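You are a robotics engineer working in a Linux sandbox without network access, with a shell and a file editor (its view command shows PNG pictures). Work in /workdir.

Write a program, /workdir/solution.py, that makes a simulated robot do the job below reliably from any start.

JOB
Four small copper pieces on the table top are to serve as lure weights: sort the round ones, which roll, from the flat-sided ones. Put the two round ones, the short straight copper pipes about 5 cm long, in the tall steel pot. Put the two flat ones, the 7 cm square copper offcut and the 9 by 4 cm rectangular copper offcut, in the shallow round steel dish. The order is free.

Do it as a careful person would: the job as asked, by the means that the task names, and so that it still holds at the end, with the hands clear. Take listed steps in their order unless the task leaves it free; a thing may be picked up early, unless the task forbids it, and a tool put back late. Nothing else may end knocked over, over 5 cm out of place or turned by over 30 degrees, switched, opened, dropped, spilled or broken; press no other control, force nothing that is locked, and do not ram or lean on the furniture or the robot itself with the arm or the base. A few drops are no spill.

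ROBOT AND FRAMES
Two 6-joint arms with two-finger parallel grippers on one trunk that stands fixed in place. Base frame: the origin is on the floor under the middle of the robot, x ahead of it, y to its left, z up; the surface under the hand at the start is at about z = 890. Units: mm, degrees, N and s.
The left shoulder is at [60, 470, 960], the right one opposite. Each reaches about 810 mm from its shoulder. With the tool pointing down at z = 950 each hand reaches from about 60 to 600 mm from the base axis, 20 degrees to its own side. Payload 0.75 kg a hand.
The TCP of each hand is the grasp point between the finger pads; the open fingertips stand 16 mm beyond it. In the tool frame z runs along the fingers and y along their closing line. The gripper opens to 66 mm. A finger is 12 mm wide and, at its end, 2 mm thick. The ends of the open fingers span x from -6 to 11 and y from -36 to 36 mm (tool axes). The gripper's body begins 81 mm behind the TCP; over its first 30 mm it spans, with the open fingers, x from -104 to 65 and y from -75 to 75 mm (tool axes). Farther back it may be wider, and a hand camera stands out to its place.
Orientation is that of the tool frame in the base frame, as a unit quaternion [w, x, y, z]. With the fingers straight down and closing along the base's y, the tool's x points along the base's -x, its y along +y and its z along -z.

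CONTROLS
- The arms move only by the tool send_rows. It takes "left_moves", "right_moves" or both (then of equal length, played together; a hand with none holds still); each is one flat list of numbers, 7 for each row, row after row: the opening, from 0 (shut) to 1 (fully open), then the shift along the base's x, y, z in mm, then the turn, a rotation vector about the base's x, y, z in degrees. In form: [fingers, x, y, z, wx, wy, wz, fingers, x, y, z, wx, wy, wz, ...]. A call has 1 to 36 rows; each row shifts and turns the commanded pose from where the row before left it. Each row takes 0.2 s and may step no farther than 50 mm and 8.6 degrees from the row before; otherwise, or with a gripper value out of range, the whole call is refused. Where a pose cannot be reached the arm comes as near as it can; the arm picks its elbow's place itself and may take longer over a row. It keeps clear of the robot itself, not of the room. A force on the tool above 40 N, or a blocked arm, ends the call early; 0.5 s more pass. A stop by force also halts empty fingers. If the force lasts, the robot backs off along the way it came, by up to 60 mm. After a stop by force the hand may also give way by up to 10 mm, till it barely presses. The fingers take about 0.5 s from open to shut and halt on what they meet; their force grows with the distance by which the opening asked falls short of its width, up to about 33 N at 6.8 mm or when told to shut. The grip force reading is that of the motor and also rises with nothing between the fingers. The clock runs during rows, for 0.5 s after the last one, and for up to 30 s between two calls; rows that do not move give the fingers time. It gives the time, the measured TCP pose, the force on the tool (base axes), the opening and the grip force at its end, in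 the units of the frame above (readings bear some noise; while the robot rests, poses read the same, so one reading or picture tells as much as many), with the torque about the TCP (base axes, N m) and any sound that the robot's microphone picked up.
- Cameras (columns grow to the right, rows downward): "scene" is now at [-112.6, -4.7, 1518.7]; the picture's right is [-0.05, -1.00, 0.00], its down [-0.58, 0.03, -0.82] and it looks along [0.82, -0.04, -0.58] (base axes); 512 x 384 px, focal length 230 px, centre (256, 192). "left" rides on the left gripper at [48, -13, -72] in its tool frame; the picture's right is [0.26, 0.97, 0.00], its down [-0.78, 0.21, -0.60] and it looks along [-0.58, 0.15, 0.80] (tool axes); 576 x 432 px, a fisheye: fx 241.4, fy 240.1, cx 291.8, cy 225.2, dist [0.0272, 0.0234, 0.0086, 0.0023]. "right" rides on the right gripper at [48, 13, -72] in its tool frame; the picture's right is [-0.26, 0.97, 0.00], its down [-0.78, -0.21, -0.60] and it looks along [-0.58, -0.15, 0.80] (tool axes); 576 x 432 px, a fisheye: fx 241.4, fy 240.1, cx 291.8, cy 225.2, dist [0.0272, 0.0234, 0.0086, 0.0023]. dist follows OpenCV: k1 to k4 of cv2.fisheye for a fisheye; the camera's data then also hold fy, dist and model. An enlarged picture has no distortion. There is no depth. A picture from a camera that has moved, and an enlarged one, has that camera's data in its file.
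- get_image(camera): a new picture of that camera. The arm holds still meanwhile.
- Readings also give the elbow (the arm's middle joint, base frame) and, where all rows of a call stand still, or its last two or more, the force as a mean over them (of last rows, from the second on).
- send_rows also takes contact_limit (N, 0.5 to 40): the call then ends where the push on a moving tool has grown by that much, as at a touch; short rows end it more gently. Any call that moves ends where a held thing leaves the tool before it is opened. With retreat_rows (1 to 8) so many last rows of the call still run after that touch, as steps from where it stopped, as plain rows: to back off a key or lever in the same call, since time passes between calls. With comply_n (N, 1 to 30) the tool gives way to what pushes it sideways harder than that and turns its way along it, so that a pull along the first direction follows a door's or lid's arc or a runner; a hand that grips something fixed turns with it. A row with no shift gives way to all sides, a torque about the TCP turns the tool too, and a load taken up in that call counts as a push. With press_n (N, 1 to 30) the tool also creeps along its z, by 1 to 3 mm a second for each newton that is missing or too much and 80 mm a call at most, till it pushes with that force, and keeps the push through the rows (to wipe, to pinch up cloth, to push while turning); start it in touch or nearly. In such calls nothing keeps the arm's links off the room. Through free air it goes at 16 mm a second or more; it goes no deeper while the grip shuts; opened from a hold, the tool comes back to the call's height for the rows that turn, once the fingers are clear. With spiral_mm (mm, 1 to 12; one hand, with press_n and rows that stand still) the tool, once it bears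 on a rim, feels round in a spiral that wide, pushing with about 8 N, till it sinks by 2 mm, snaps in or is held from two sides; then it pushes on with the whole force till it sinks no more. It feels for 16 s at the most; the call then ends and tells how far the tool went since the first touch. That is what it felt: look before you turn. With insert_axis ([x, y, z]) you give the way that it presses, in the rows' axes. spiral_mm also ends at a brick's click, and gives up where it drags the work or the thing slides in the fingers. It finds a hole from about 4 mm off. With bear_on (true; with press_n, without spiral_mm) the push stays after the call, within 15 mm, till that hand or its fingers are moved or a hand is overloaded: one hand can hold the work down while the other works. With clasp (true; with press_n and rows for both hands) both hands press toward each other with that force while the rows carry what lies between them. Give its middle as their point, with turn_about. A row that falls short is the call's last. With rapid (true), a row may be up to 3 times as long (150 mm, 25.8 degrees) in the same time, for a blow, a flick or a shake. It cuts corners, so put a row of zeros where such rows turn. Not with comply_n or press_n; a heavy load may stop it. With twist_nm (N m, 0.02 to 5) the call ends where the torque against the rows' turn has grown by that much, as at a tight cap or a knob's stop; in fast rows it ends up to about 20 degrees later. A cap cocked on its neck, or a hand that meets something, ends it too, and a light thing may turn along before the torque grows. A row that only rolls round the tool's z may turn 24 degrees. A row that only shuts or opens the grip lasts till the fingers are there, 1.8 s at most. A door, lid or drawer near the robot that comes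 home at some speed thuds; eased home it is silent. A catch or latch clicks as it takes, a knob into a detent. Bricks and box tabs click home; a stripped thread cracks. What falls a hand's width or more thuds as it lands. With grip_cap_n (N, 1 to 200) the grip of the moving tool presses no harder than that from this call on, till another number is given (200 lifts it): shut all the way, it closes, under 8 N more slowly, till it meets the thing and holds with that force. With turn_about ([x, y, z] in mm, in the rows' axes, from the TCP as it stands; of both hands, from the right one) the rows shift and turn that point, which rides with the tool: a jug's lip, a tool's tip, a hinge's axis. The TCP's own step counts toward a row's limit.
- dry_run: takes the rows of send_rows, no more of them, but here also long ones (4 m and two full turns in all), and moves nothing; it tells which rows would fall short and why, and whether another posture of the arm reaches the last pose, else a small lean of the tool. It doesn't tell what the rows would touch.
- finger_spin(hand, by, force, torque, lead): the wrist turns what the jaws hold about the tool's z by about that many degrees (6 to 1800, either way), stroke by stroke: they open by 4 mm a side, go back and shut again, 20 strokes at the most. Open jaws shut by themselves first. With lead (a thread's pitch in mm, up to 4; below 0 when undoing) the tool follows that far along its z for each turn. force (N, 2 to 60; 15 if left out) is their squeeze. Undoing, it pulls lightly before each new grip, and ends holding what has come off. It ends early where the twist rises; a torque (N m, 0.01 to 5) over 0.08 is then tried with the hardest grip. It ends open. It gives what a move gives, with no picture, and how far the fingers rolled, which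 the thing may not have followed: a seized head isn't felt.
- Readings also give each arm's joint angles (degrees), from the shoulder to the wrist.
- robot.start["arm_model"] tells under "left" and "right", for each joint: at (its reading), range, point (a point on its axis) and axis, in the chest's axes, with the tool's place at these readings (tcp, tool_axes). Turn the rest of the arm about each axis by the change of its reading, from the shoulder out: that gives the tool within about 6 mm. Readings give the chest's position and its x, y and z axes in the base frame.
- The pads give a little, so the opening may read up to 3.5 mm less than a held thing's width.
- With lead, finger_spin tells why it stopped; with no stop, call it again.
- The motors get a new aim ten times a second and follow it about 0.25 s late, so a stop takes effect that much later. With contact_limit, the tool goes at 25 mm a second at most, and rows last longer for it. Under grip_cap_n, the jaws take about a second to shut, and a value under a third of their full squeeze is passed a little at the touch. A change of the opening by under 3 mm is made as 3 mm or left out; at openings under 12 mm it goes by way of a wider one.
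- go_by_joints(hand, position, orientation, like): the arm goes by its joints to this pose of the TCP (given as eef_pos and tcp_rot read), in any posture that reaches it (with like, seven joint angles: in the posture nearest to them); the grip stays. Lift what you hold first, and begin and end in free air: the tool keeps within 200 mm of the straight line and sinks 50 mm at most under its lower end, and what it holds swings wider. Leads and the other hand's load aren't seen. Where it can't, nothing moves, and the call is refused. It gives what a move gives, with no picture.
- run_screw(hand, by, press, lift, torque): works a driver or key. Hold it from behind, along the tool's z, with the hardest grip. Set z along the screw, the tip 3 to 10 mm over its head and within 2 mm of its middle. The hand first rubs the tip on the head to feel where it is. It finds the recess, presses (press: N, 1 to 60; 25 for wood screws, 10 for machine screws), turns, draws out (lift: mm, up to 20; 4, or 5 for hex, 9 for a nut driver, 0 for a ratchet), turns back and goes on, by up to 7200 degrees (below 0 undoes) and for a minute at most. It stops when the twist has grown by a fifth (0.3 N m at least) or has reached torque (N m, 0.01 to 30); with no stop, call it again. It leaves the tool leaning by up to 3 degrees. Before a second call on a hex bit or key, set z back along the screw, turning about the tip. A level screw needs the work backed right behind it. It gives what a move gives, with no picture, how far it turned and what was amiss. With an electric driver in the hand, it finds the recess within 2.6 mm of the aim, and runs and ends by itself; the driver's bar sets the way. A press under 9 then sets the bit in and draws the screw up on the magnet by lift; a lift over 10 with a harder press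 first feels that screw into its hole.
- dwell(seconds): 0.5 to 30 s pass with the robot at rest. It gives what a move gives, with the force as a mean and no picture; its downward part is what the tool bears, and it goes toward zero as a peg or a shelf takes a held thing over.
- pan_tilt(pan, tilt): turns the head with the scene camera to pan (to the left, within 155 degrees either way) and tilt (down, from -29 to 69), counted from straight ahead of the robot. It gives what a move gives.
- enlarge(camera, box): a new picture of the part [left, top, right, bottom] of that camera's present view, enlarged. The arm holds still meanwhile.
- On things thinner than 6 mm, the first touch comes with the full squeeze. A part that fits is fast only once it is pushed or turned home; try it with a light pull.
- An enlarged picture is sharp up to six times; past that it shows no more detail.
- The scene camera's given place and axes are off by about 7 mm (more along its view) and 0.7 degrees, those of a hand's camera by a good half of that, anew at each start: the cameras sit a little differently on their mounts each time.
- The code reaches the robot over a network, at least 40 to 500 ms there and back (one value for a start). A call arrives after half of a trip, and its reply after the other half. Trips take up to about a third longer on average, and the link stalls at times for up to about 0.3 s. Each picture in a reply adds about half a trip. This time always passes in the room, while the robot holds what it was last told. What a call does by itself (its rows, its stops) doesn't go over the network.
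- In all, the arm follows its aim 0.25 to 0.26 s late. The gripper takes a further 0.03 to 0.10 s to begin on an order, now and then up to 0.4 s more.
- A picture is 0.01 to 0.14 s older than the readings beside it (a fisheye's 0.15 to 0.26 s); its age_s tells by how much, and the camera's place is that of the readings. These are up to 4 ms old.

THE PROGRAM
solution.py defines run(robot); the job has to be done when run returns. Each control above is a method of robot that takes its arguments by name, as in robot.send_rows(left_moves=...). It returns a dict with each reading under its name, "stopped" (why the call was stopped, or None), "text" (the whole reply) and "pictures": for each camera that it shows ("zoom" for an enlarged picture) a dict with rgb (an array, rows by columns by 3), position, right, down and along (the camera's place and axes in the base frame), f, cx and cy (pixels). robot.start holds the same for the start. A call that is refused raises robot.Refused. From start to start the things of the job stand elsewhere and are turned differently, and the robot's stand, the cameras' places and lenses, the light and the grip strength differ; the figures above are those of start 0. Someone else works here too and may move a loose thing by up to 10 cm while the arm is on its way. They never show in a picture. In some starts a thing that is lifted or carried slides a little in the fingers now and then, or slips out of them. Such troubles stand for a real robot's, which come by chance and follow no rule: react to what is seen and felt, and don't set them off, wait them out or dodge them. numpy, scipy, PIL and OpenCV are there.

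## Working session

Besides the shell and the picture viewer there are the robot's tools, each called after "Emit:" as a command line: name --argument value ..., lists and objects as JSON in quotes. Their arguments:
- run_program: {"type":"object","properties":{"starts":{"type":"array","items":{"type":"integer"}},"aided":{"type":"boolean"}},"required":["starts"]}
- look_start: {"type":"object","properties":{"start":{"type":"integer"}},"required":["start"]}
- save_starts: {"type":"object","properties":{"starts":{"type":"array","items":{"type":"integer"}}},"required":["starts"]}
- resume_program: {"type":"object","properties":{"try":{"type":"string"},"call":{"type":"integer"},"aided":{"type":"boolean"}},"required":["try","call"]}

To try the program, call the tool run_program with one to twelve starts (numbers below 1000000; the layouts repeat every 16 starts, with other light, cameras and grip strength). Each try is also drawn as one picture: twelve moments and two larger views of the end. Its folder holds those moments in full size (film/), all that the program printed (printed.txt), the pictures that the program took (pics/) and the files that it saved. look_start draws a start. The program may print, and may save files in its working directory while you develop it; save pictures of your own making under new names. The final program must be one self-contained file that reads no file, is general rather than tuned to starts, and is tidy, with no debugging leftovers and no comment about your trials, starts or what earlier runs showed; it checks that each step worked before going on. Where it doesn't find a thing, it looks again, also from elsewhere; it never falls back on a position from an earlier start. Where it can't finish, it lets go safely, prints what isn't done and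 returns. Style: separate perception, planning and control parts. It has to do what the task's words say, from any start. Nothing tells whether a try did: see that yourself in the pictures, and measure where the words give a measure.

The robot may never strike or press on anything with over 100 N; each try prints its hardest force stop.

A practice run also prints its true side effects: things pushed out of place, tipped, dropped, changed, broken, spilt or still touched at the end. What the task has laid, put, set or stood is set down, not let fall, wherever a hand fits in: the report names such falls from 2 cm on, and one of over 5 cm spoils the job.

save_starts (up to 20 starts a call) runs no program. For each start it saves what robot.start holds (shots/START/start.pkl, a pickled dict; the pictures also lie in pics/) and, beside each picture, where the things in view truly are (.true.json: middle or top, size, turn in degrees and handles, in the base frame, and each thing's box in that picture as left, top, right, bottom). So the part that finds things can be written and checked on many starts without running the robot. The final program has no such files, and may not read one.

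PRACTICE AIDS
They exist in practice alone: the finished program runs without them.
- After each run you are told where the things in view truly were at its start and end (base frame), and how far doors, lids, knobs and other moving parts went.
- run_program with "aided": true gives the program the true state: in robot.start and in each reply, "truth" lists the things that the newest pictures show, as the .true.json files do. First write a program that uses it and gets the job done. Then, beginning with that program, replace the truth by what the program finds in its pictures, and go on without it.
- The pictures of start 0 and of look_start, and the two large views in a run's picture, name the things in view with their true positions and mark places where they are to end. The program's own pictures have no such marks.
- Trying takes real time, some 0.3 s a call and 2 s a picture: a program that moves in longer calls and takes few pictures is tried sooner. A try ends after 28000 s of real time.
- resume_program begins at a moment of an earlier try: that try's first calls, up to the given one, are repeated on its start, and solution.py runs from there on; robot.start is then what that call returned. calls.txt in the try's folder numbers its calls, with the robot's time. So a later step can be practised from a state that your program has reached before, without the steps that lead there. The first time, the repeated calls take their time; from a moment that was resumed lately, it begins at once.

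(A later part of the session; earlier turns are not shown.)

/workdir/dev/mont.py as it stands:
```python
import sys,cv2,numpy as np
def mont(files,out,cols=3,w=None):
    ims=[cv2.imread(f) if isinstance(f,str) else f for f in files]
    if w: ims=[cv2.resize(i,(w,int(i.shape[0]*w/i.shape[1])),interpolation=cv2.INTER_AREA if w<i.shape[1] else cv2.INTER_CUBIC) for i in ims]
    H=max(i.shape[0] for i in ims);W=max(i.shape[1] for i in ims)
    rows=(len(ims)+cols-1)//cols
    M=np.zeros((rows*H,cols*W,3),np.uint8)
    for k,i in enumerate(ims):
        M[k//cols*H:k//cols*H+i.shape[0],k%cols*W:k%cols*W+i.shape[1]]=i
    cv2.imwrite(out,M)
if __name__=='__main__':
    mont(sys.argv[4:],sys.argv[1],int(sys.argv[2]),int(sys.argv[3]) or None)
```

View /workdir/dev/a.png

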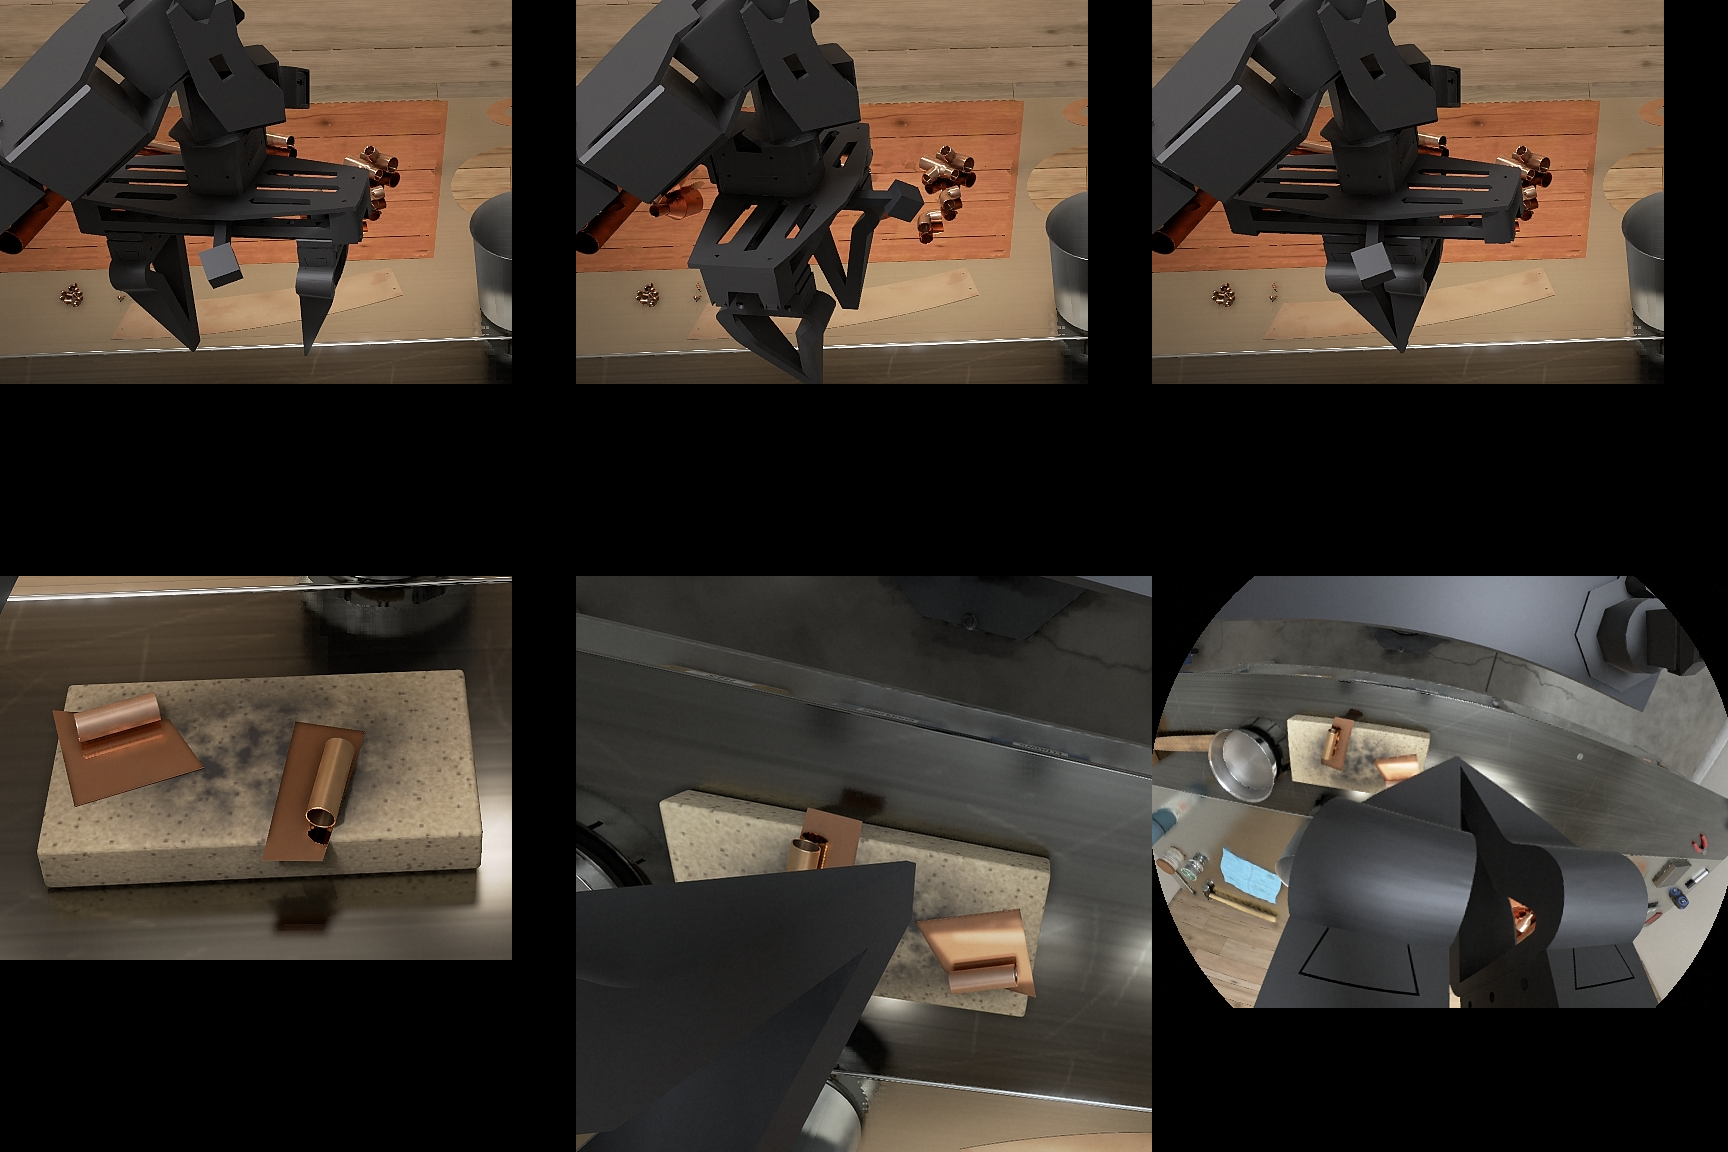

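```bash
cd /workdir; cat > dev/lib.py <<'EOF'
import numpy as np, cv2, json, pickle
from scipy.spatial.transform import Rotation as Rot
np.set_printoptions(precision=1,suppress=True,linewidth=160)
def unit(v): v=np.asarray(v,float); return v/np.linalg.norm(v)
def quatR(q): return Rot.from_quat([q[1],q[2],q[3],q[0]]).as_matrix()
def Rquat(R): q=Rot.from_matrix(R).as_quat(); return [float(q[3]),float(q[0]),float(q[1]),float(q[2])]
def rv(R): return np.degrees(Rot.from_matrix(R).as_rotvec())
def rot(v): return Rot.from_rotvec(np.radians(np.asarray(v,float))).as_matrix()
def frame(z,y):
    z=unit(z); y=np.asarray(y,float); y=unit(y-z*(y@z)); return np.column_stack([np.cross(y,z),y,z])
DOWN=frame([0,0,-1],[0,1,0])
class Cam:
    def __init__(s,p):
        s.pos=np.array(p['position'],float)
        R=np.column_stack([p['right'],p['down'],p['along']]); u,_,vt=np.linalg.svd(R); s.R=u@vt
        s.f=p['f']; s.fy=p.get('fy',p['f']); s.cx=p['cx']; s.cy=p['cy']; s.dist=np.array(p['dist']) if 'dist' in p else None
        s.rgb=p.get('rgb')
    def project(s,P):
        c=(np.asarray(P,float)-s.pos)@s.R
        if s.dist is None: x=c[...,0]/c[...,2]; y=c[...,1]/c[...,2]
        else:
            r=np.hypot(c[...,0],c[...,1])+1e-9; t=np.arctan2(r,c[...,2]); k=s.dist; t2=t*t
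            d=t*(1+t2*(k[0]+t2*(k[1]+t2*(k[2]+t2*k[3])))); x=c[...,0]*d/r; y=c[...,1]*d/r
        return np.stack([s.f*x+s.cx,s.fy*y+s.cy],-1)
    def ray(s,uv):
        uv=np.asarray(uv,float); x=(uv[...,0]-s.cx)/s.f; y=(uv[...,1]-s.cy)/s.fy
        if s.dist is None: c=np.stack([x,y,np.ones_like(x)],-1)
        else:
            d=np.hypot(x,y)+1e-9; t=d.copy(); k=s.dist
            for _ in range(12):
                t2=t*t; t=t-(t*(1+t2*(k[0]+t2*(k[1]+t2*(k[2]+t2*k[3]))))-d)/(1+t2*(3*k[0]+t2*(5*k[1]+t2*(7*k[2]+t2*9*k[3]))))
            c=np.stack([x/d*np.sin(t),y/d*np.sin(t),np.cos(t)],-1)
        c=c@s.R.T; return c/np.linalg.norm(c,axis=-1,keepdims=True)
    def onz(s,uv,z):
        r=s.ray(uv); return s.pos+r*((z-s.pos[2])/r[...,2])[...,None]
def load(path):
    p=json.load(open(path+'.json')); p['rgb']=cv2.imread(path+'.png')[...,::-1].copy(); return Cam(p)
class Bot:
    def __init__(s,robot): s.r=robot; s.last=robot.start; s.grip={'left':1.,'right':1.}; s.log=[]
    def pose(s,h): return np.array(s.last[h+'_eef_pos']),quatR(s.last[h+'_tcp_rot'])
    def call(s,name,**k):
        r=getattr(s.r,name)(**k)
        if 'left_eef_pos' in r: s.last=r
        s.log.append((name,k,{a:b for a,b in r.items() if a!='pictures'}))
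        return r
    def shift(s,h,d,w=(0,0,0),grip=None,step=35,astep=7,hold=0,**k):
        d=np.asarray(d,float); w=np.asarray(w,float)
        if grip is not None: s.grip[h]=grip
        n=max(1,int(np.ceil(max(np.linalg.norm(d)/step,np.linalg.norm(w)/astep))))
        rows=[[s.grip[h],*(d/n),*(w/n)]]*n+[[s.grip[h],0,0,0,0,0,0]]*hold
        for i in range(0,len(rows),36):
            r=s.call('send_rows',**{h+'_moves':[float(v) for row in rows[i:i+36] for v in row]},**k)
            if r['stopped']: print('STOP',r['stopped']); break
        return r
    def go(s,h,p,R,it=1,**k):
        for _ in range(it):
            p0,R0=s.pose(h); r=s.shift(h,np.asarray(p)-p0,rv(R@R0.T),**k)
        return r
    def show(s,h,tag='',p=None,R=None):
        p0,R0=s.pose(h); L=s.last
        print(tag,'t',L['time_s'],'pos',p0,*(['err',p0-p,rv(R0@R.T)] if p is not None else []),'F',L[h+'_contact_force'],'w',L[h+'_gripper_width'],L[h+'_grasp_force'],'q',L[h+'_joint angles'])
    def zoom(s,P,half):
        c=s.scene; u=c.project(P); d=np.linalg.norm(np.asarray(P)-c.pos); w=max(half*c.f/d,512/12)
        return Cam(s.call('enlarge',camera='scene',box=[float(u[0]-w),float(u[1]-w*.75),float(u[0]+w),float(u[1]+w*.75)])['pictures']['zoom'])
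    def head(s,pan,tilt):
        s.call('pan_tilt',pan=pan,tilt=tilt); s.scene=s.img('scene')
    def img(s,c): return Cam(s.call('get_image',camera=c)['pictures'][c])
    def save(s): pickle.dump(s.log,open('log.pkl','wb'))
EOF
cat > solution.py <<'EOF'
import sys; sys.path.insert(0,'/workdir/dev')
from lib import *
def run(robot):
    b=Bot(robot); b.head(0,45)
    h='right'
    b.go('left',[300,450,1150],DOWN)
    P=np.array([250,-60,1130.]); v=unit(P-b.scene.pos)
    z=unit(np.cross(v,[0,0,1.])); z=-z if z[1]<0 else z
    R=frame(z,np.cross(z,-v)); 
    print(R)
    b.go(h,P,R); b.show(h,'a',P,R)
    for i in range(3): b.go(h,P,R); b.show(h,'b',P,R)
    for i in range(2): b.shift(h,[0,0,0]); b.show(h,'zero',P,R)
    b.zoom(P-45*z,110)
    b.shift(h,[0,0,0],grip=0); b.zoom(P-45*z,110); b.zoom(P-10*z,40)
    R2=rot(z*90)@R
    b.go(h,P,R2,it=2); b.show(h,'c',P,R2)
    b.zoom(P-45*z,110); b.zoom(P-10*z,40)
    for ax in range(3):
      for d in [2,2,2,2,-2,-2,-2,-2]:
        p0,_=b.pose(h); b.shift(h,np.eye(3)[ax]*d); print(ax,d,b.pose(h)[0]-p0,b.last[h+'_contact_force'])
    b.save()
EOF
```

```text
(no output)
```

Emit:
run_program --starts '[0]' --aided true

```text
start 0: the program ran to its end; ended at 42 s after 41 calls; force stops 0; side effects: none; picture: runs/003_start0/film.png
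truly, at the start (base frame, mm): short copper pipe middle [413.0, 125.0, 930.0], turned -162.0 degrees; steel quench pot middle [614.0, -32.0, 948.0], turned -146.0 degrees; short copper pipe middle [363.0, 8.0, 930.0], turned 77.0 degrees; copper offcut middle [363.0, 18.0, 922.0], turned 167.0 degrees; dish top [430.0, -176.0, 904.0], turned -90.0 degrees; copper offcut middle [404.0, 120.0, 922.0], turned -162.0 degrees; firebrick middle [390.0, 44.0, 906.0], turned -90.0 degrees; steel parts dish middle [430.0, -176.0, 911.0], turned -90.0 degrees
truly, at the end (base frame, mm): short copper pipe middle [413.0, 125.0, 930.0], turned -162.0 degrees; steel quench pot middle [614.0, -32.0, 948.0], turned -146.0 degrees; short copper pipe middle [363.0, 8.0, 930.0], turned 77.0 degrees; copper offcut middle [363.0, 18.0, 922.0], turned 167.0 degrees; copper offcut middle [404.0, 120.0, 922.0], turned -162.0 degrees; firebrick middle [390.0, 44.0, 906.0], turned -90.0 degrees; steel parts dish middle [430.0, -176.0, 911.0], turned -90.0 degrees; first bend of the curved copper strip middle [603.0, 422.0, 890.0], turned to 0.0 degrees (shut 0.0, open 70.0); second bend of the curved copper strip middle [604.0, 377.0, 890.0], turned to 0.0 degrees (shut 0.0, open 70.0); third bend of the curved copper strip middle [608.0, 331.0, 890.0], turned to 0.0 degrees (shut 0.0, open 70.0); curved copper strip middle [614.0, 286.0, 890.0], turned -90.0 degrees
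truly, parts that move: first bend of the curved copper strip turns from 0 (shut) to 70 (open) degrees: 0 at the start, 0 to 0 on the way, 0 at the end; second bend of the curved copper strip turns from 0 (shut) to 70 (open) degrees: 0 at the start, 0 to 0 on the way, 0 at the end; third bend of the curved copper strip turns from 0 (shut) to 70 (open) degrees: 0 at the start, 0 to 0 on the way, 0 at the end
[[-0.7  0.7  0.2]
 [ 0.1 -0.1  1. ]
 [ 0.7  0.7 -0. ]]
a t 7.8 pos [ 248.5  -63.3 1137.3] err [-1.5 -3.3  7.3] [-0.3 -0.7 -1.1] F [-0.3, 1.7, 7.6] w 65.9 0.0 q [53.9, -13.4, 0.0, 128.5, 130.8, 35.4, -2.7]
b t 8.8 pos [ 249.1  -59.6 1129.7] err [-0.9  0.4 -0.3] [ 0.2  0.6 -0.3] F [-0.6, 2.2, 6.8] w 65.9 0.1 q [53.7, -11.7, 0.0, 128.8, 132.0, 37.5, -3.1]
b t 9.7 pos [ 248.7  -59.8 1127.7] err [-1.3  0.2 -2.3] [-0.2  0.1  0.1] F [-4.7, -1.1, 3.4] w 65.9 0.1 q [53.5, -11.6, 0.0, 128.8, 131.0, 37.7, -2.9]
b t 10.7 pos [ 250.3  -60.9 1127.8] err [ 0.3 -0.9 -2.2] [-0.1  0.3  0.1] F [-4.2, -4.5, 2.9] w 65.9 0.0 q [53.2, -11.6, 0.0, 128.8, 130.8, 37.9, -2.5]
zero t 11.6 pos [ 250.5  -60.8 1127.8] err [ 0.5 -0.8 -2.2] [-0.2  0.2  0.1] F [-3.5, -4.3, 2.9] w 65.9 0.1 q [53.2, -11.6, 0.0, 128.8, 130.9, 38.0, -2.7]
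zero t 12.5 pos [ 250.5  -60.7 1127.9] err [ 0.5 -0.7 -2.1] [-0.2  0.2  0.1] F [-3.8, -5.7, 1.8] w 65.9 0.1 q [53.2, -11.5, 0.0, 128.8, 130.9, 38.0, -2.7]
c t 19.0 pos [ 250.6  -59.  1127.2] err [ 0.6  1.  -2.8] [-0.5  0.4 -0.3] F [0.8, 1.1, -2.5] w 0.0 25.7 q [53.7, -11.5, 0.0, 128.6, 131.6, 36.9, 86.8]
0 2 [ 0.8 -1.   1.3] [-2.5, -0.1, -3.2]
0 2 [ 1.1 -0.4  0.4] [-4.6, -2.8, -3.3]
0 2 [ 1.5 -0.8  1. ] [-8.3, -7.2, -4.5]
0 2 [ 2.3 -0.5  2.6] [-9.7, -9.2, -2.7]
0 -2 [-0.1  0.5  0.6] [-2.8, -5.3, -0.7]
0 -2 [-1.1  0.4  0.3] [0.8, -2.1, -0.1]
0 -2 [-1.7  1.2 -0.2] [3.5, 0.3, 0.0]
0 -2 [-1.3  0.9 -0.4] [8.4, 7.0, 2.3]
1 2 [-1.3  0.6  0.5] [1.9, -1.3, -0.8]
1 2 [-1.2  0.7 -0.2] [-1.3, -5.6, -0.9]
1 2 [-1.1  0.9  0.3] [-2.9, -9.8, -3.6]
1 2 [0.3 1.  0.8] [-4.6, -12.7, -2.8]
1 -2 [0.1 0.1 0.2] [-1.4, -2.8, -0.7]
1 -2 [0.  0.1 0. ] [-1.8, 0.3, 0.9]
1 -2 [ 1.7 -0.9 -0.7] [4.0, 8.1, 3.4]
1 -2 [ 0.8 -1.1 -1.1] [5.1, 10.5, 2.5]
2 2 [-0.2 -0.4 -0.6] [4.3, 7.1, -1.1]
2 2 [-0.4  0.  -1.3] [4.7, 8.1, -3.9]
2 2 [ 0.1 -0.3 -0.5] [4.9, 4.6, -6.8]
2 2 [ 0.3 -0.4 -0.8] [3.0, 1.3, -9.3]
2 -2 [0.  0.1 0.5] [2.2, 2.8, -5.7]
2 -2 [ 0.2 -0.1  1.2] [3.7, 5.0, -1.9]
2 -2 [-0.2  0.3  1.5] [4.5, 7.3, 2.0]
2 -2 [-0.2 -0.4  0.9] [5.7, 7.3, 4.2]
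```

```bash
cd /workdir; P=runs/003_start0/pics; ls $P | grep zoom.png; python3 dev/mont.py dev/a.png 3 640 $P/*zoom.png $P/002_scene.png
```

```text
011_zoom.png
014_zoom.png
015_zoom.png
018_zoom.png
020_zoom.png
```

View /workdir/dev/a.png

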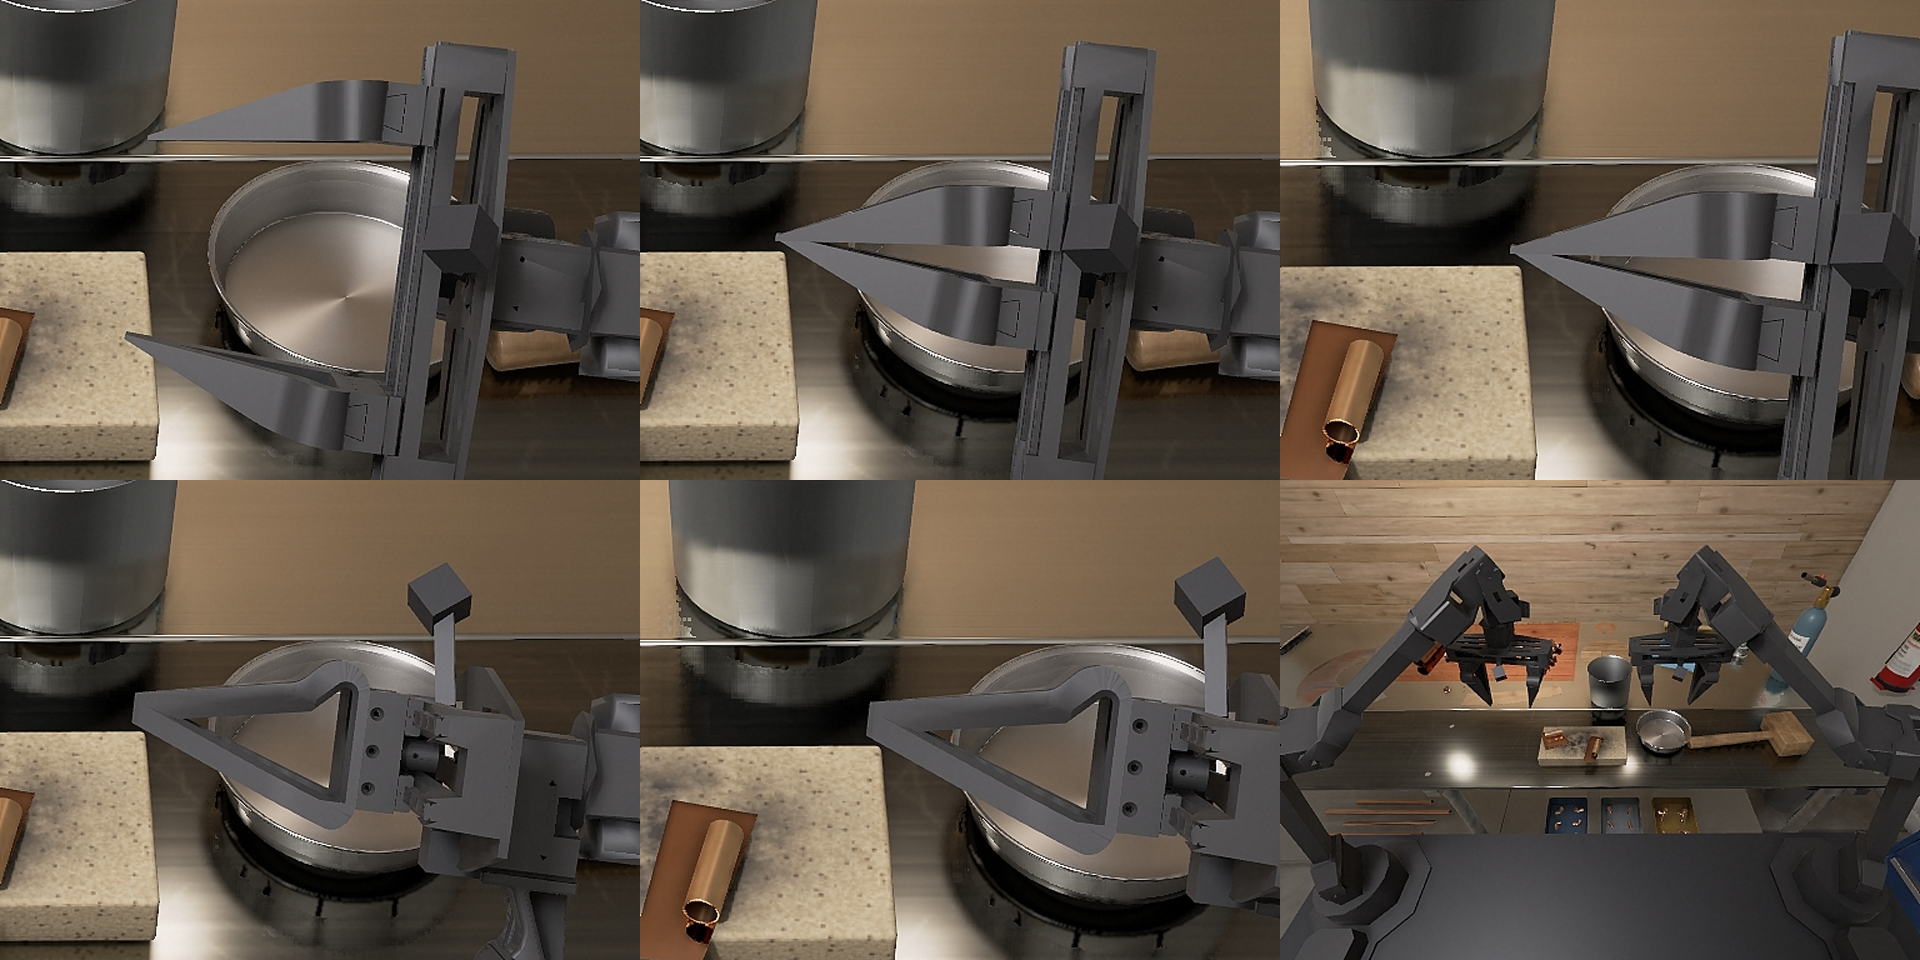

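```bash
cd /workdir; cat > dev/t1.py <<'EOF'
from lib import *
from mont import mont
log=pickle.load(open('../runs/003_start0/log.pkl','rb'))
P='../runs/003_start0/pics/'
last=None;poses=[]
for n,k,r in log:
    if 'right_eef_pos' in r: last=r
    if n=='enlarge': poses.append((np.array(last['right_eef_pos']),quatR(last['right_tcp_rot'])))
out=[]
for f,(p,R),ax in zip(['011','014','018'],[poses[0],poses[1],poses[3]],[1,1,0]):
    c=load(P+f+'_zoom')
    a=np.arange(-110,110,.25); z=np.arange(30,-150,-.25)
    T=np.zeros((len(a),len(z),3)); T[...,ax]=a[::-1,None]; T[...,2]=z[None]
    uv=c.project(p+T@R.T).astype(np.float32)
    im=cv2.remap(c.rgb[...,::-1],uv[...,0],uv[...,1],cv2.INTER_CUBIC)
    im=np.clip(im*1.5,0,255).astype(np.uint8)
    for v in range(-100,101,20):
        y=int((110-v)*4); cv2.line(im,(0,y),(720,y),(0,200,0),1); cv2.putText(im,str(v),(2,y-2),0,.45,(0,255,255))
    for v in range(-140,21,20):
        x=int((30-v)*4); cv2.line(im,(x,0),(x,880),(0,200,0),1); cv2.putText(im,str(v),(x+2,12),0,.45,(0,255,255))
    out.append(im)
mont(out,'a.png',3,600)
EOF
cd dev; python3 t1.py
```

```text
(no output)
```

View /workdir/dev/a.png

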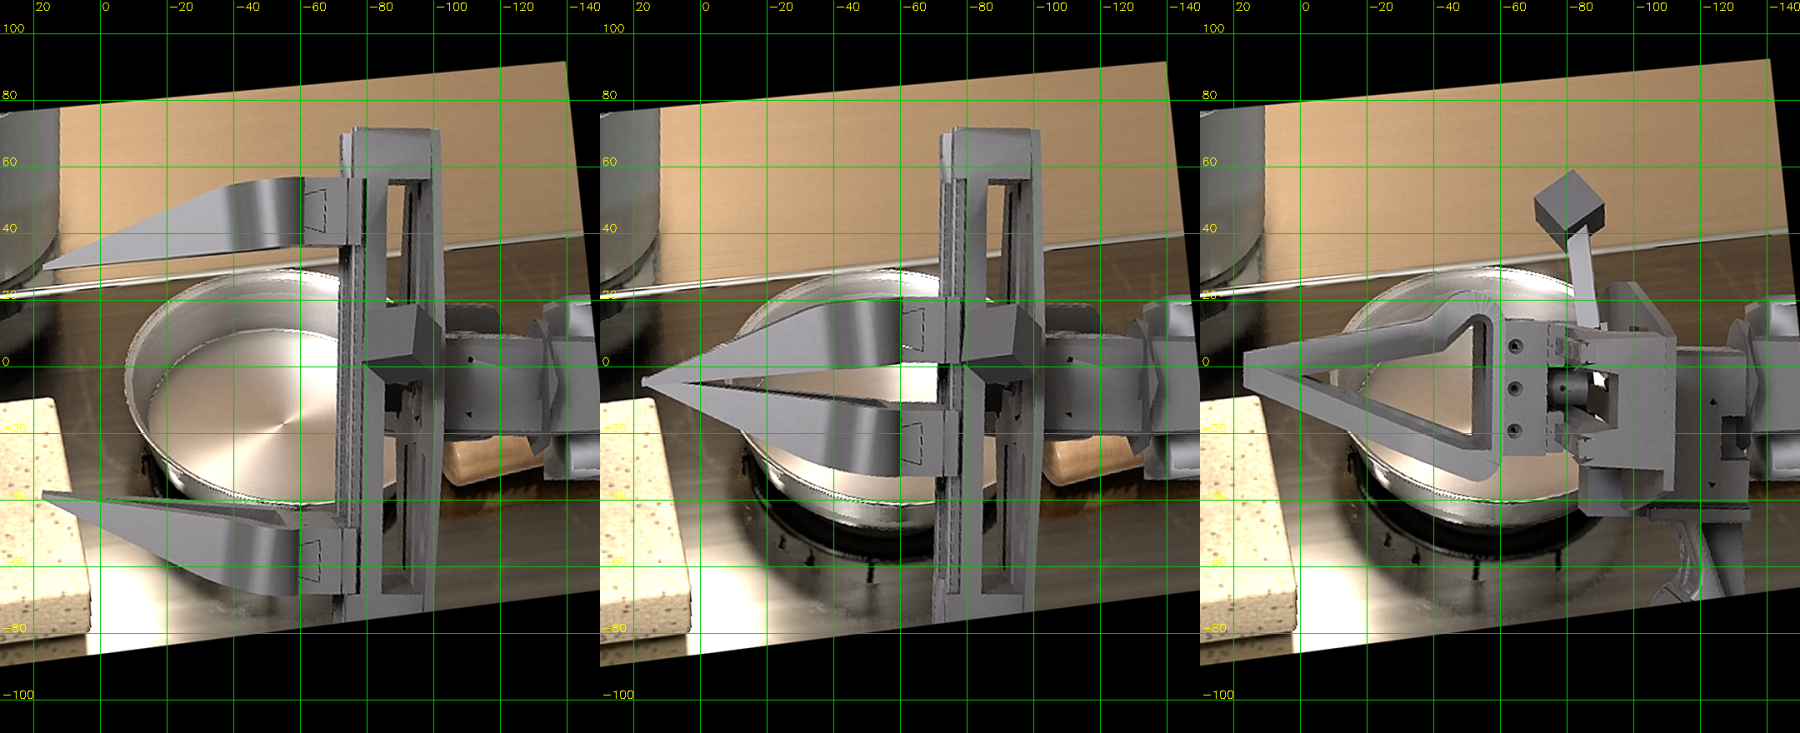

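```bash
cd /workdir; cat >> dev/lib.py <<'EOF'
class Kin:
    J=[0,1,3,4,5,6]
    def __init__(s,start,h):
        m=start['arm_model'][h]; C=np.array(start['chest axes']).T; o=np.array(start['chest position'])
        s.at=np.array(m['at'])[s.J]; s.range=np.array(m['range'])[s.J]
        s.pt=np.array(m['point'])[s.J]@C.T+o; s.ax=np.array([unit(a) for a in np.array(m['axis'])[s.J]@C.T])
        s.tcp=C@np.array(m['tcp'])+o; R=C@np.array(m['tool_axes']).T; u,_,vt=np.linalg.svd(R); s.R=u@vt
    def fk(s,q,jac=False):
        R=np.eye(3); t=np.zeros(3); A=[];P=[]
        Rs=Rot.from_rotvec(s.ax*np.radians(np.asarray(q)-s.at)[:,None]).as_matrix()
        for a,p,r in zip(s.ax,s.pt,Rs):
            A.append(R@a);P.append(R@p+t); t=t+R@(p-r@p); R=R@r
        p=R@s.tcp+t; Rt=R@s.R
        if not jac: return p,Rt
        A=np.array(A);P=np.array(P)
        return p,Rt,np.vstack([np.cross(A,p-P).T*np.pi/180,A.T])
    def ik(s,p,R,q):
        q=np.array(q,float); W=np.array([1,1,1,3,3,3.])
        for _ in range(60):
            p0,R0,J=s.fk(q,True); e=np.r_[p-p0,rv(R@R0.T)]*W; J=J*W[:,None]
            if np.abs(e).max()<.01: break
            d=np.linalg.solve(J.T@J+.01*np.eye(6),J.T@e); q+=d*min(1,15/np.abs(d).max())
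        return q,np.abs(e).max()
EOF
cat > dev/t2.py <<'EOF'
from lib import *
log=pickle.load(open('../runs/003_start0/log.pkl','rb'))
st=pickle.load(open('../shots/0/start.pkl','rb'))
for h in ['left','right']:
  K=Kin(st,h)
  for n,k,r in log[:20:3]:
    if h+'_eef_pos' in r:
        q=np.array(r[h+'_joint angles'])[K.J]; p,R=K.fk(q)
        print(h,p-r[h+'_eef_pos'],rv(R@quatR(r[h+'_tcp_rot']).T))
EOF
cd dev; python3 t2.py; cd ..
cat > solution.py <<'EOF'
import sys; sys.path.insert(0,'/workdir/dev')
from lib import *
np.set_printoptions(precision=2)
def run(robot):
    b=Bot(robot)
    h='right'; K=Kin(robot.start,h)
    b.go('left',[300,450,1150],DOWN)
    cmd=list(b.pose(h))
    def qm(): return K.ik(*b.pose(h),np.array(b.last[h+'_joint angles'])[K.J])[0]
    def to(p,R,**k):
        b.shift(h,p-cmd[0],rv(R@cmd[1].T),**k); cmd[0]=np.array(p,float); cmd[1]=R
    D=[]
    for P,R in [([360,0,1010],DOWN),([300,-250,1010],DOWN),([520,-100,1060],rot([20,-25,0])@DOWN)]:
        to(np.array(P,float),R); b.show(h,'at',cmd[0],cmd[1])
        qc=K.ik(*cmd,qm())[0]
        print('qc',qc,'diff',qc-qm())
        for j in range(6):
            out=[]
            sc=1 if j<3 else 2
            for d in [3,.3,.3,-.4,-.4,-.4,-.4,-.4,-.4,-1.2,-3,1,1,1]:
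                qc[j]+=d*sc; q0=qm(); to(*K.fk(qc)); out.append((qc-qm())[j])
                D.append((j,qc.copy(),qm(),b.last[h+'_contact_force'],b.last[h+'_wrist_torque']))
            print(j,np.array(out))
    pickle.dump(D,open('D.pkl','wb'))
    b.save()
EOF
```

```text
left [ 0.2 -0.2 -0.2] [ 0. -0.  0.]
left [ 0.3  0.2 -0.3] [-0. -0. -0.]
left [ 0.   0.1 -0.3] [-0. -0. -0.]
left [ 0.1  0.3 -0. ] [-0.  -0.1  0.1]
right [ 0.1 -0.  -0.2] [-0.1  0.  -0.1]
right [-0.   0.1  0.2] [-0.  -0.1  0.1]
right [ 0.1  0.2 -0.1] [-0.1  0.  -0.1]
right [-0.3  0.1 -0.4] [0.  0.1 0.1]
```

Emit:
run_program --starts '[0]' --aided true

```text
start 0: the program ran to its end; ended at 248 s after 256 calls; force stops 0; side effects: none; picture: runs/004_start0/film.png
truly, at the start (base frame, mm): short copper pipe middle [413.0, 125.0, 930.0], turned -162.0 degrees; steel quench pot middle [614.0, -32.0, 948.0], turned -146.0 degrees; short copper pipe middle [363.0, 8.0, 930.0], turned 77.0 degrees; copper offcut middle [363.0, 18.0, 922.0], turned 167.0 degrees; dish top [430.0, -176.0, 904.0], turned -90.0 degrees; copper offcut middle [404.0, 120.0, 922.0], turned -162.0 degrees; firebrick middle [390.0, 44.0, 906.0], turned -90.0 degrees; steel parts dish middle [430.0, -176.0, 911.0], turned -90.0 degrees
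truly, at the end (base frame, mm): short copper pipe middle [413.0, 125.0, 930.0], turned -162.0 degrees; steel quench pot middle [614.0, -32.0, 948.0], turned -146.0 degrees; short copper pipe middle [363.0, 8.0, 930.0], turned 77.0 degrees; copper offcut middle [363.0, 18.0, 922.0], turned 167.0 degrees; dish top [430.0, -176.0, 904.0], turned -90.0 degrees; copper offcut middle [404.0, 120.0, 922.0], turned -162.0 degrees; steel parts dish middle [430.0, -176.0, 911.0], turned -90.0 degrees; firebrick middle [390.0, 44.0, 906.0], turned -90.0 degrees; sixth bend of the curved copper strip middle [650.0, 155.0, 890.0], turned to 0.0 degrees (shut 0.0, open 70.0); fifth bend of the curved copper strip middle [636.0, 198.0, 890.0], turned to 0.0 degrees (shut 0.0, open 70.0); fourth bend of the curved copper strip middle [624.0, 242.0, 890.0], turned to 0.0 degrees (shut 0.0, open 70.0); first bend of the curved copper strip middle [603.0, 422.0, 890.0], turned to 0.0 degrees (shut 0.0, open 70.0); copper disc middle [873.0, -36.0, 890.0], turned -90.0 degrees; wooden mallet middle [410.0, -396.0, 920.0], turned -86.0 degrees; second bend of the curved copper strip middle [604.0, 377.0, 890.0], turned to 0.0 degrees (shut 0.0, open 70.0); third bend of the curved copper strip middle [608.0, 331.0, 890.0], turned to 0.0 degrees (shut 0.0, open 70.0)
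truly, parts that move: first bend of the curved copper strip turns from 0 (shut) to 70 (open) degrees: 0 at the start, 0 to 0 on the way, 0 at the end; second bend of the curved copper strip turns from 0 (shut) to 70 (open) degrees: 0 at the start, 0 to 0 on the way, 0 at the end; third bend of the curved copper strip turns from 0 (shut) to 70 (open) degrees: 0 at the start, 0 to 0 on the way, 0 at the end; sixth bend of the curved copper strip turns from 0 (shut) to 70 (open) degrees: 0 at the start, 0 to 0 on the way, 0 at the end; fifth bend of the curved copper strip turns from 0 (shut) to 70 (open) degrees: 0 at the start, 0 to 0 on the way, 0 at the end; fourth bend of the curved copper strip turns from 0 (shut) to 70 (open) degrees: 0 at the start, 0 to 0 on the way, 0 at the end
at t 4.7 pos [ 354.6   -5.2 1015.6] err [-5.4 -5.2  5.6] [ 0.23 -0.23  0.11] F [-5.7, -8.1, -1.6] w 65.9 0.1 q [57.7, 52.5, 0.0, 13.9, -0.1, 113.3, 57.5]
qc [ 57.45  53.18  14.14   0.04 112.57  57.42] diff [-0.21  0.92 -0.27  0.08 -0.48 -0.06]
0 [ 0.13  0.14 -0.02 -0.25 -0.2  -0.27 -0.13 -0.24 -0.21 -0.31 -0.13  0.14  0.13  0.08]
1 [8.17 8.41 8.49 7.71 7.49 7.17 6.63 6.14 5.78 5.08 5.31 6.21 7.49 8.53]
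2 [-12.52 -12.44 -11.93 -11.54 -12.04 -12.73 -12.95 -11.79 -12.45 -13.49 -14.96 -14.51 -14.19 -13.45]
3 [ 0.6   0.28  0.5   0.11 -0.1  -0.1  -0.21  0.27 -0.02 -0.47 -0.63  0.32  0.29 -0.02]
4 [6.3  5.93 6.08 5.49 5.04 6.48 5.21 5.59 6.79 6.59 6.41 6.59 6.56 6.35]
5 [ 0.29  0.11  0.38 -0.34 -0.25 -0.12 -0.31 -0.3  -0.21 -0.45 -0.47  0.3   0.14  0.42]
at t 87.2 pos [ 296.4 -252.6 1013.7] err [-3.6 -2.6  3.7] [-0.34  0.46 -0.23] F [11.1, 10.1, 4.9] w 65.9 0.1 q [42.5, -6.0, 0.0, 105.8, 0.2, 80.8, 42.7]
qc [ 42.51  -5.51 105.98   0.03  79.58  42.46] diff [-0.06  0.57  0.09 -0.06 -1.23 -0.28]
0 [0.63 0.56 0.63 0.23 0.3  0.43 0.37 0.38 0.38 0.37 0.38 0.61 0.74 0.8 ]
1 [2.64 2.82 2.58 2.17 1.74 1.35 0.95 0.52 0.69 0.77 0.4  1.54 2.57 2.46]
2 [-0.28 -0.2  -0.49 -0.87 -1.29 -1.5  -1.35 -1.43 -1.26 -1.32 -0.83  0.13 -0.21  0.09]
3 [ 0.14 -0.01 -0.39 -0.21 -0.68 -0.24 -0.62 -0.44 -0.58 -0.6  -0.84 -0.15 -0.21 -0.02]
4 [-0.86 -0.84 -0.87 -1.09 -1.28 -1.47 -1.4  -1.48 -1.56 -1.43 -1.15 -0.59 -0.5  -0.53]
5 [0.99 0.62 1.   0.5  0.43 0.41 0.35 0.36 0.31 0.41 0.08 0.64 0.64 0.87]
at t 168.6 pos [ 511.6 -108.9 1060.2] err [-8.4 -8.9  0.2] [-0.11  0.81  0.36] F [-17.6, -13.3, -7.3] w 65.9 0.0 q [38.4, 23.7, 0.0, 62.5, 0.6, 62.6, 38.1]
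qc [38.84 26.11 58.86 -0.08 63.05 38.8 ] diff [ 0.43  2.43 -3.62 -0.87  0.47  0.85]
0 [0.83 0.71 0.56 0.3  0.32 0.4  0.24 0.33 0.34 0.39 0.41 0.56 0.65 0.59]
1 [ 2.04  1.94  2.22  1.8   1.39  1.01  0.58  0.19 -0.2  -1.03 -1.08  0.15  1.14  1.99]
2 [-1.2  -1.4  -1.36 -1.85 -2.25 -2.34 -2.37 -2.46 -2.48 -2.47 -2.35 -1.75 -1.43 -1.  ]
3 [ 0.03 -0.33  0.07 -1.01 -0.98 -0.78 -0.78 -0.83 -0.67 -1.12 -1.02 -0.42 -0.55 -0.71]
4 [ 0.94  0.21  0.13  0.22 -0.39 -0.34  0.04  0.14 -0.16 -0.04  0.27  0.86  0.49  0.03]
5 [1.   0.82 0.66 0.17 0.45 0.64 0.   0.44 0.11 0.28 0.49 1.14 0.88 0.87]
```

```bash
cd /workdir; cat > dev/t3.py <<'EOF'
from lib import *
np.set_printoptions(precision=2)
D=pickle.load(open('../runs/004_start0/D.pkl','rb'))
st=pickle.load(open('../shots/0/start.pkl','rb')); K=Kin(st,'right')
for blk in (1,2):
  for j in range(6):
    X=[];Y=[]
    for jj,qc,q,F,T in D[blk*84:(blk+1)*84]:
        if jj!=j: continue
        _,_,J=K.fk(q,True)
        tau=-(J[:3].T@np.array(F)*180/np.pi/1000+J[3:].T@np.array(T))
        X.append((qc-q)[j]);Y.append(tau[j])
    X=np.array(X);Y=np.array(Y); k,c=np.polyfit(X,Y,1)
    print(blk,j,'Kp/deg %.2f zero at %.2f res %.2f'%(k,-c/k,np.std(Y-k*X-c)),Y)
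EOF
cd dev; python3 t3.py
```

```text
1 0 Kp/deg 1.71 zero at 0.50 res 0.20 [ 0.09  0.05  0.06 -0.26 -0.63 -0.24 -0.15 -0.19 -0.03 -0.29 -0.37  0.74  0.38  0.44]
1 1 Kp/deg 1.41 zero at 1.94 res 0.33 [ 1.72  1.46  0.67  0.19 -0.29 -0.97 -0.76 -1.84 -1.9  -1.91 -2.21 -0.77  0.39  0.59]
1 2 Kp/deg 5.91 zero at -0.54 res 1.40 [ 2.44  2.32  2.7  -1.13 -5.23 -3.95 -4.95 -4.89 -5.02 -5.16 -5.03  3.06  3.43  2.33]
1 3 Kp/deg 0.54 zero at -0.33 res 0.15 [ 0.15  0.16 -0.1  -0.05 -0.37 -0.04 -0.14  0.26 -0.41 -0.03 -0.19  0.19  0.21  0.22]
1 4 Kp/deg 1.60 zero at -1.16 res 0.32 [ 0.04  0.99  0.98  0.24 -0.04 -0.76 -0.12 -0.69 -0.97 -0.34  0.04  0.91  1.15  0.33]
1 5 Kp/deg 0.11 zero at 0.49 res 0.02 [ 0.02  0.04  0.05 -0.05 -0.01 -0.04 -0.03  0.   -0.02 -0.02 -0.03  0.04  0.04  0.08]
2 0 Kp/deg 2.14 zero at 0.46 res 0.37 [ 0.58  0.15  0.62 -0.73 -0.48  0.26 -0.23  0.23 -1.01 -0.33 -0.19  0.25  0.49  0.81]
2 1 Kp/deg 1.36 zero at 1.44 res 1.56 [-0.4   1.17  2.67 -2.91  1.07  0.34 -4.23 -1.07 -1.41 -3.01 -4.19 -1.67  1.8   0.92]
2 2 Kp/deg 6.82 zero at -1.75 res 1.81 [ 3.35  3.62  3.18 -1.48 -0.97 -5.58 -6.67 -3.33 -4.46 -5.7  -5.19  4.18 -0.22  4.18]
2 3 Kp/deg 0.13 zero at 0.09 res 0.12 [-0.06 -0.02 -0.13 -0.33 -0.11 -0.29 -0.03  0.02 -0.1  -0.32 -0.05  0.01  0.02  0.08]
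2 4 Kp/deg 3.24 zero at 0.27 res 1.78 [ 2.56 -2.31 -1.1   1.83 -1.76 -1.13  1.19  0.58 -1.2  -2.02  2.56  2.9  -2.27 -4.26]
2 5 Kp/deg 0.05 zero at 0.79 res 0.03 [-0.01  0.    0.03 -0.02  0.05  0.   -0.04 -0.   -0.03 -0.1  -0.04 -0.02  0.04 -0.01]
```

```bash
cd /workdir; cat > solution.py <<'EOF'
import sys; sys.path.insert(0,'/workdir/dev')
from lib import *
np.set_printoptions(precision=2)
def run(robot):
    b=Bot(robot); b.head(0,50)
    T={t['name']:t for t in b.log[-1][2]['truth']}
    B=np.array(T['firebrick']['centre']); B[2]=922
    park={'left':[250,430,1150],'right':[250,-430,1150]}
    for h in park: b.go(h,park[h],DOWN)
    b.scene=b.img('scene')
    b.zoom(B,130); b.zoom(T['steel quench pot']['centre'],130); b.zoom(T['steel parts dish']['centre'],130)
    D=[]
    for h,sg in (('right',-1),('left',1)):
        K=Kin(robot.start,h); S=K.pt[1]
        def qm(): return K.ik(*b.pose(h),np.array(b.last[h+'_joint angles'])[K.J])[0]
        out=unit((B-S)*[1,1,0]); side=np.cross([0,0,1],out)
        poses=[]
        for off,tilt,yaw in [((-30,sg*70,110),10,0),((-30,sg*40,70),15,sg*-50),((0,sg*80,70),0,sg*40),((-20,0,70),25,sg*-90),((-20,sg*-50,80),35,sg*-20)]:
            poses.append((B+off,rot(-side*tilt)@rot([0,0,yaw])@DOWN))
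        if h=='right':
            for y,th,az in [(-60,30,0),(30,35,25),(-30,50,20)]:
                z=rot([0,0,az])@np.array([np.cos(np.radians(th)),0,-np.sin(np.radians(th))])
                poses.append((B+[-90,y,70],frame(z,[0,0,1])))
        for i,(P,R) in enumerate(poses):
            for k in range(20):
                if np.linalg.norm(P-200*R[:,2]-S)<585: break
                P=P-out*8
            b.go(h,P,R,it=2)
            c=b.img(h); D.append(dict(h=h,cam=c,p=b.pose(h),q=qm(),B=B))
            if i in (0,2,4,5):
                qc=qm(); cur=K.fk(qc); Q=[]
                for a in (-3.5,1,-3.5):
                    nx=K.fk(qc+a*np.array([1,1,-.6,1,1,1]) + [0,0,0,0,0,0]) if qc[2]>0 else None
                    b.shift(h,nx[0]-cur[0],rv(nx[1]@cur[1].T)); cur=nx; Q.append(qm())
                    if a==1: 
                        c=b.img(h); D.append(dict(h=h,cam=c,p=b.pose(h),q=qm(),B=B))
                print(h,qc.round(0),'delta',(4.5*np.array([1,1,.6,1,1,1])-np.abs(Q[2]-Q[1]))/2)
        b.go(h,b.pose(h)[0]+[0,0,60],b.pose(h)[1])
        b.go(h,park[h],DOWN)
    pickle.dump(D,open('D.pkl','wb'))
    b.save()
EOF
```

```text
(no output)
```

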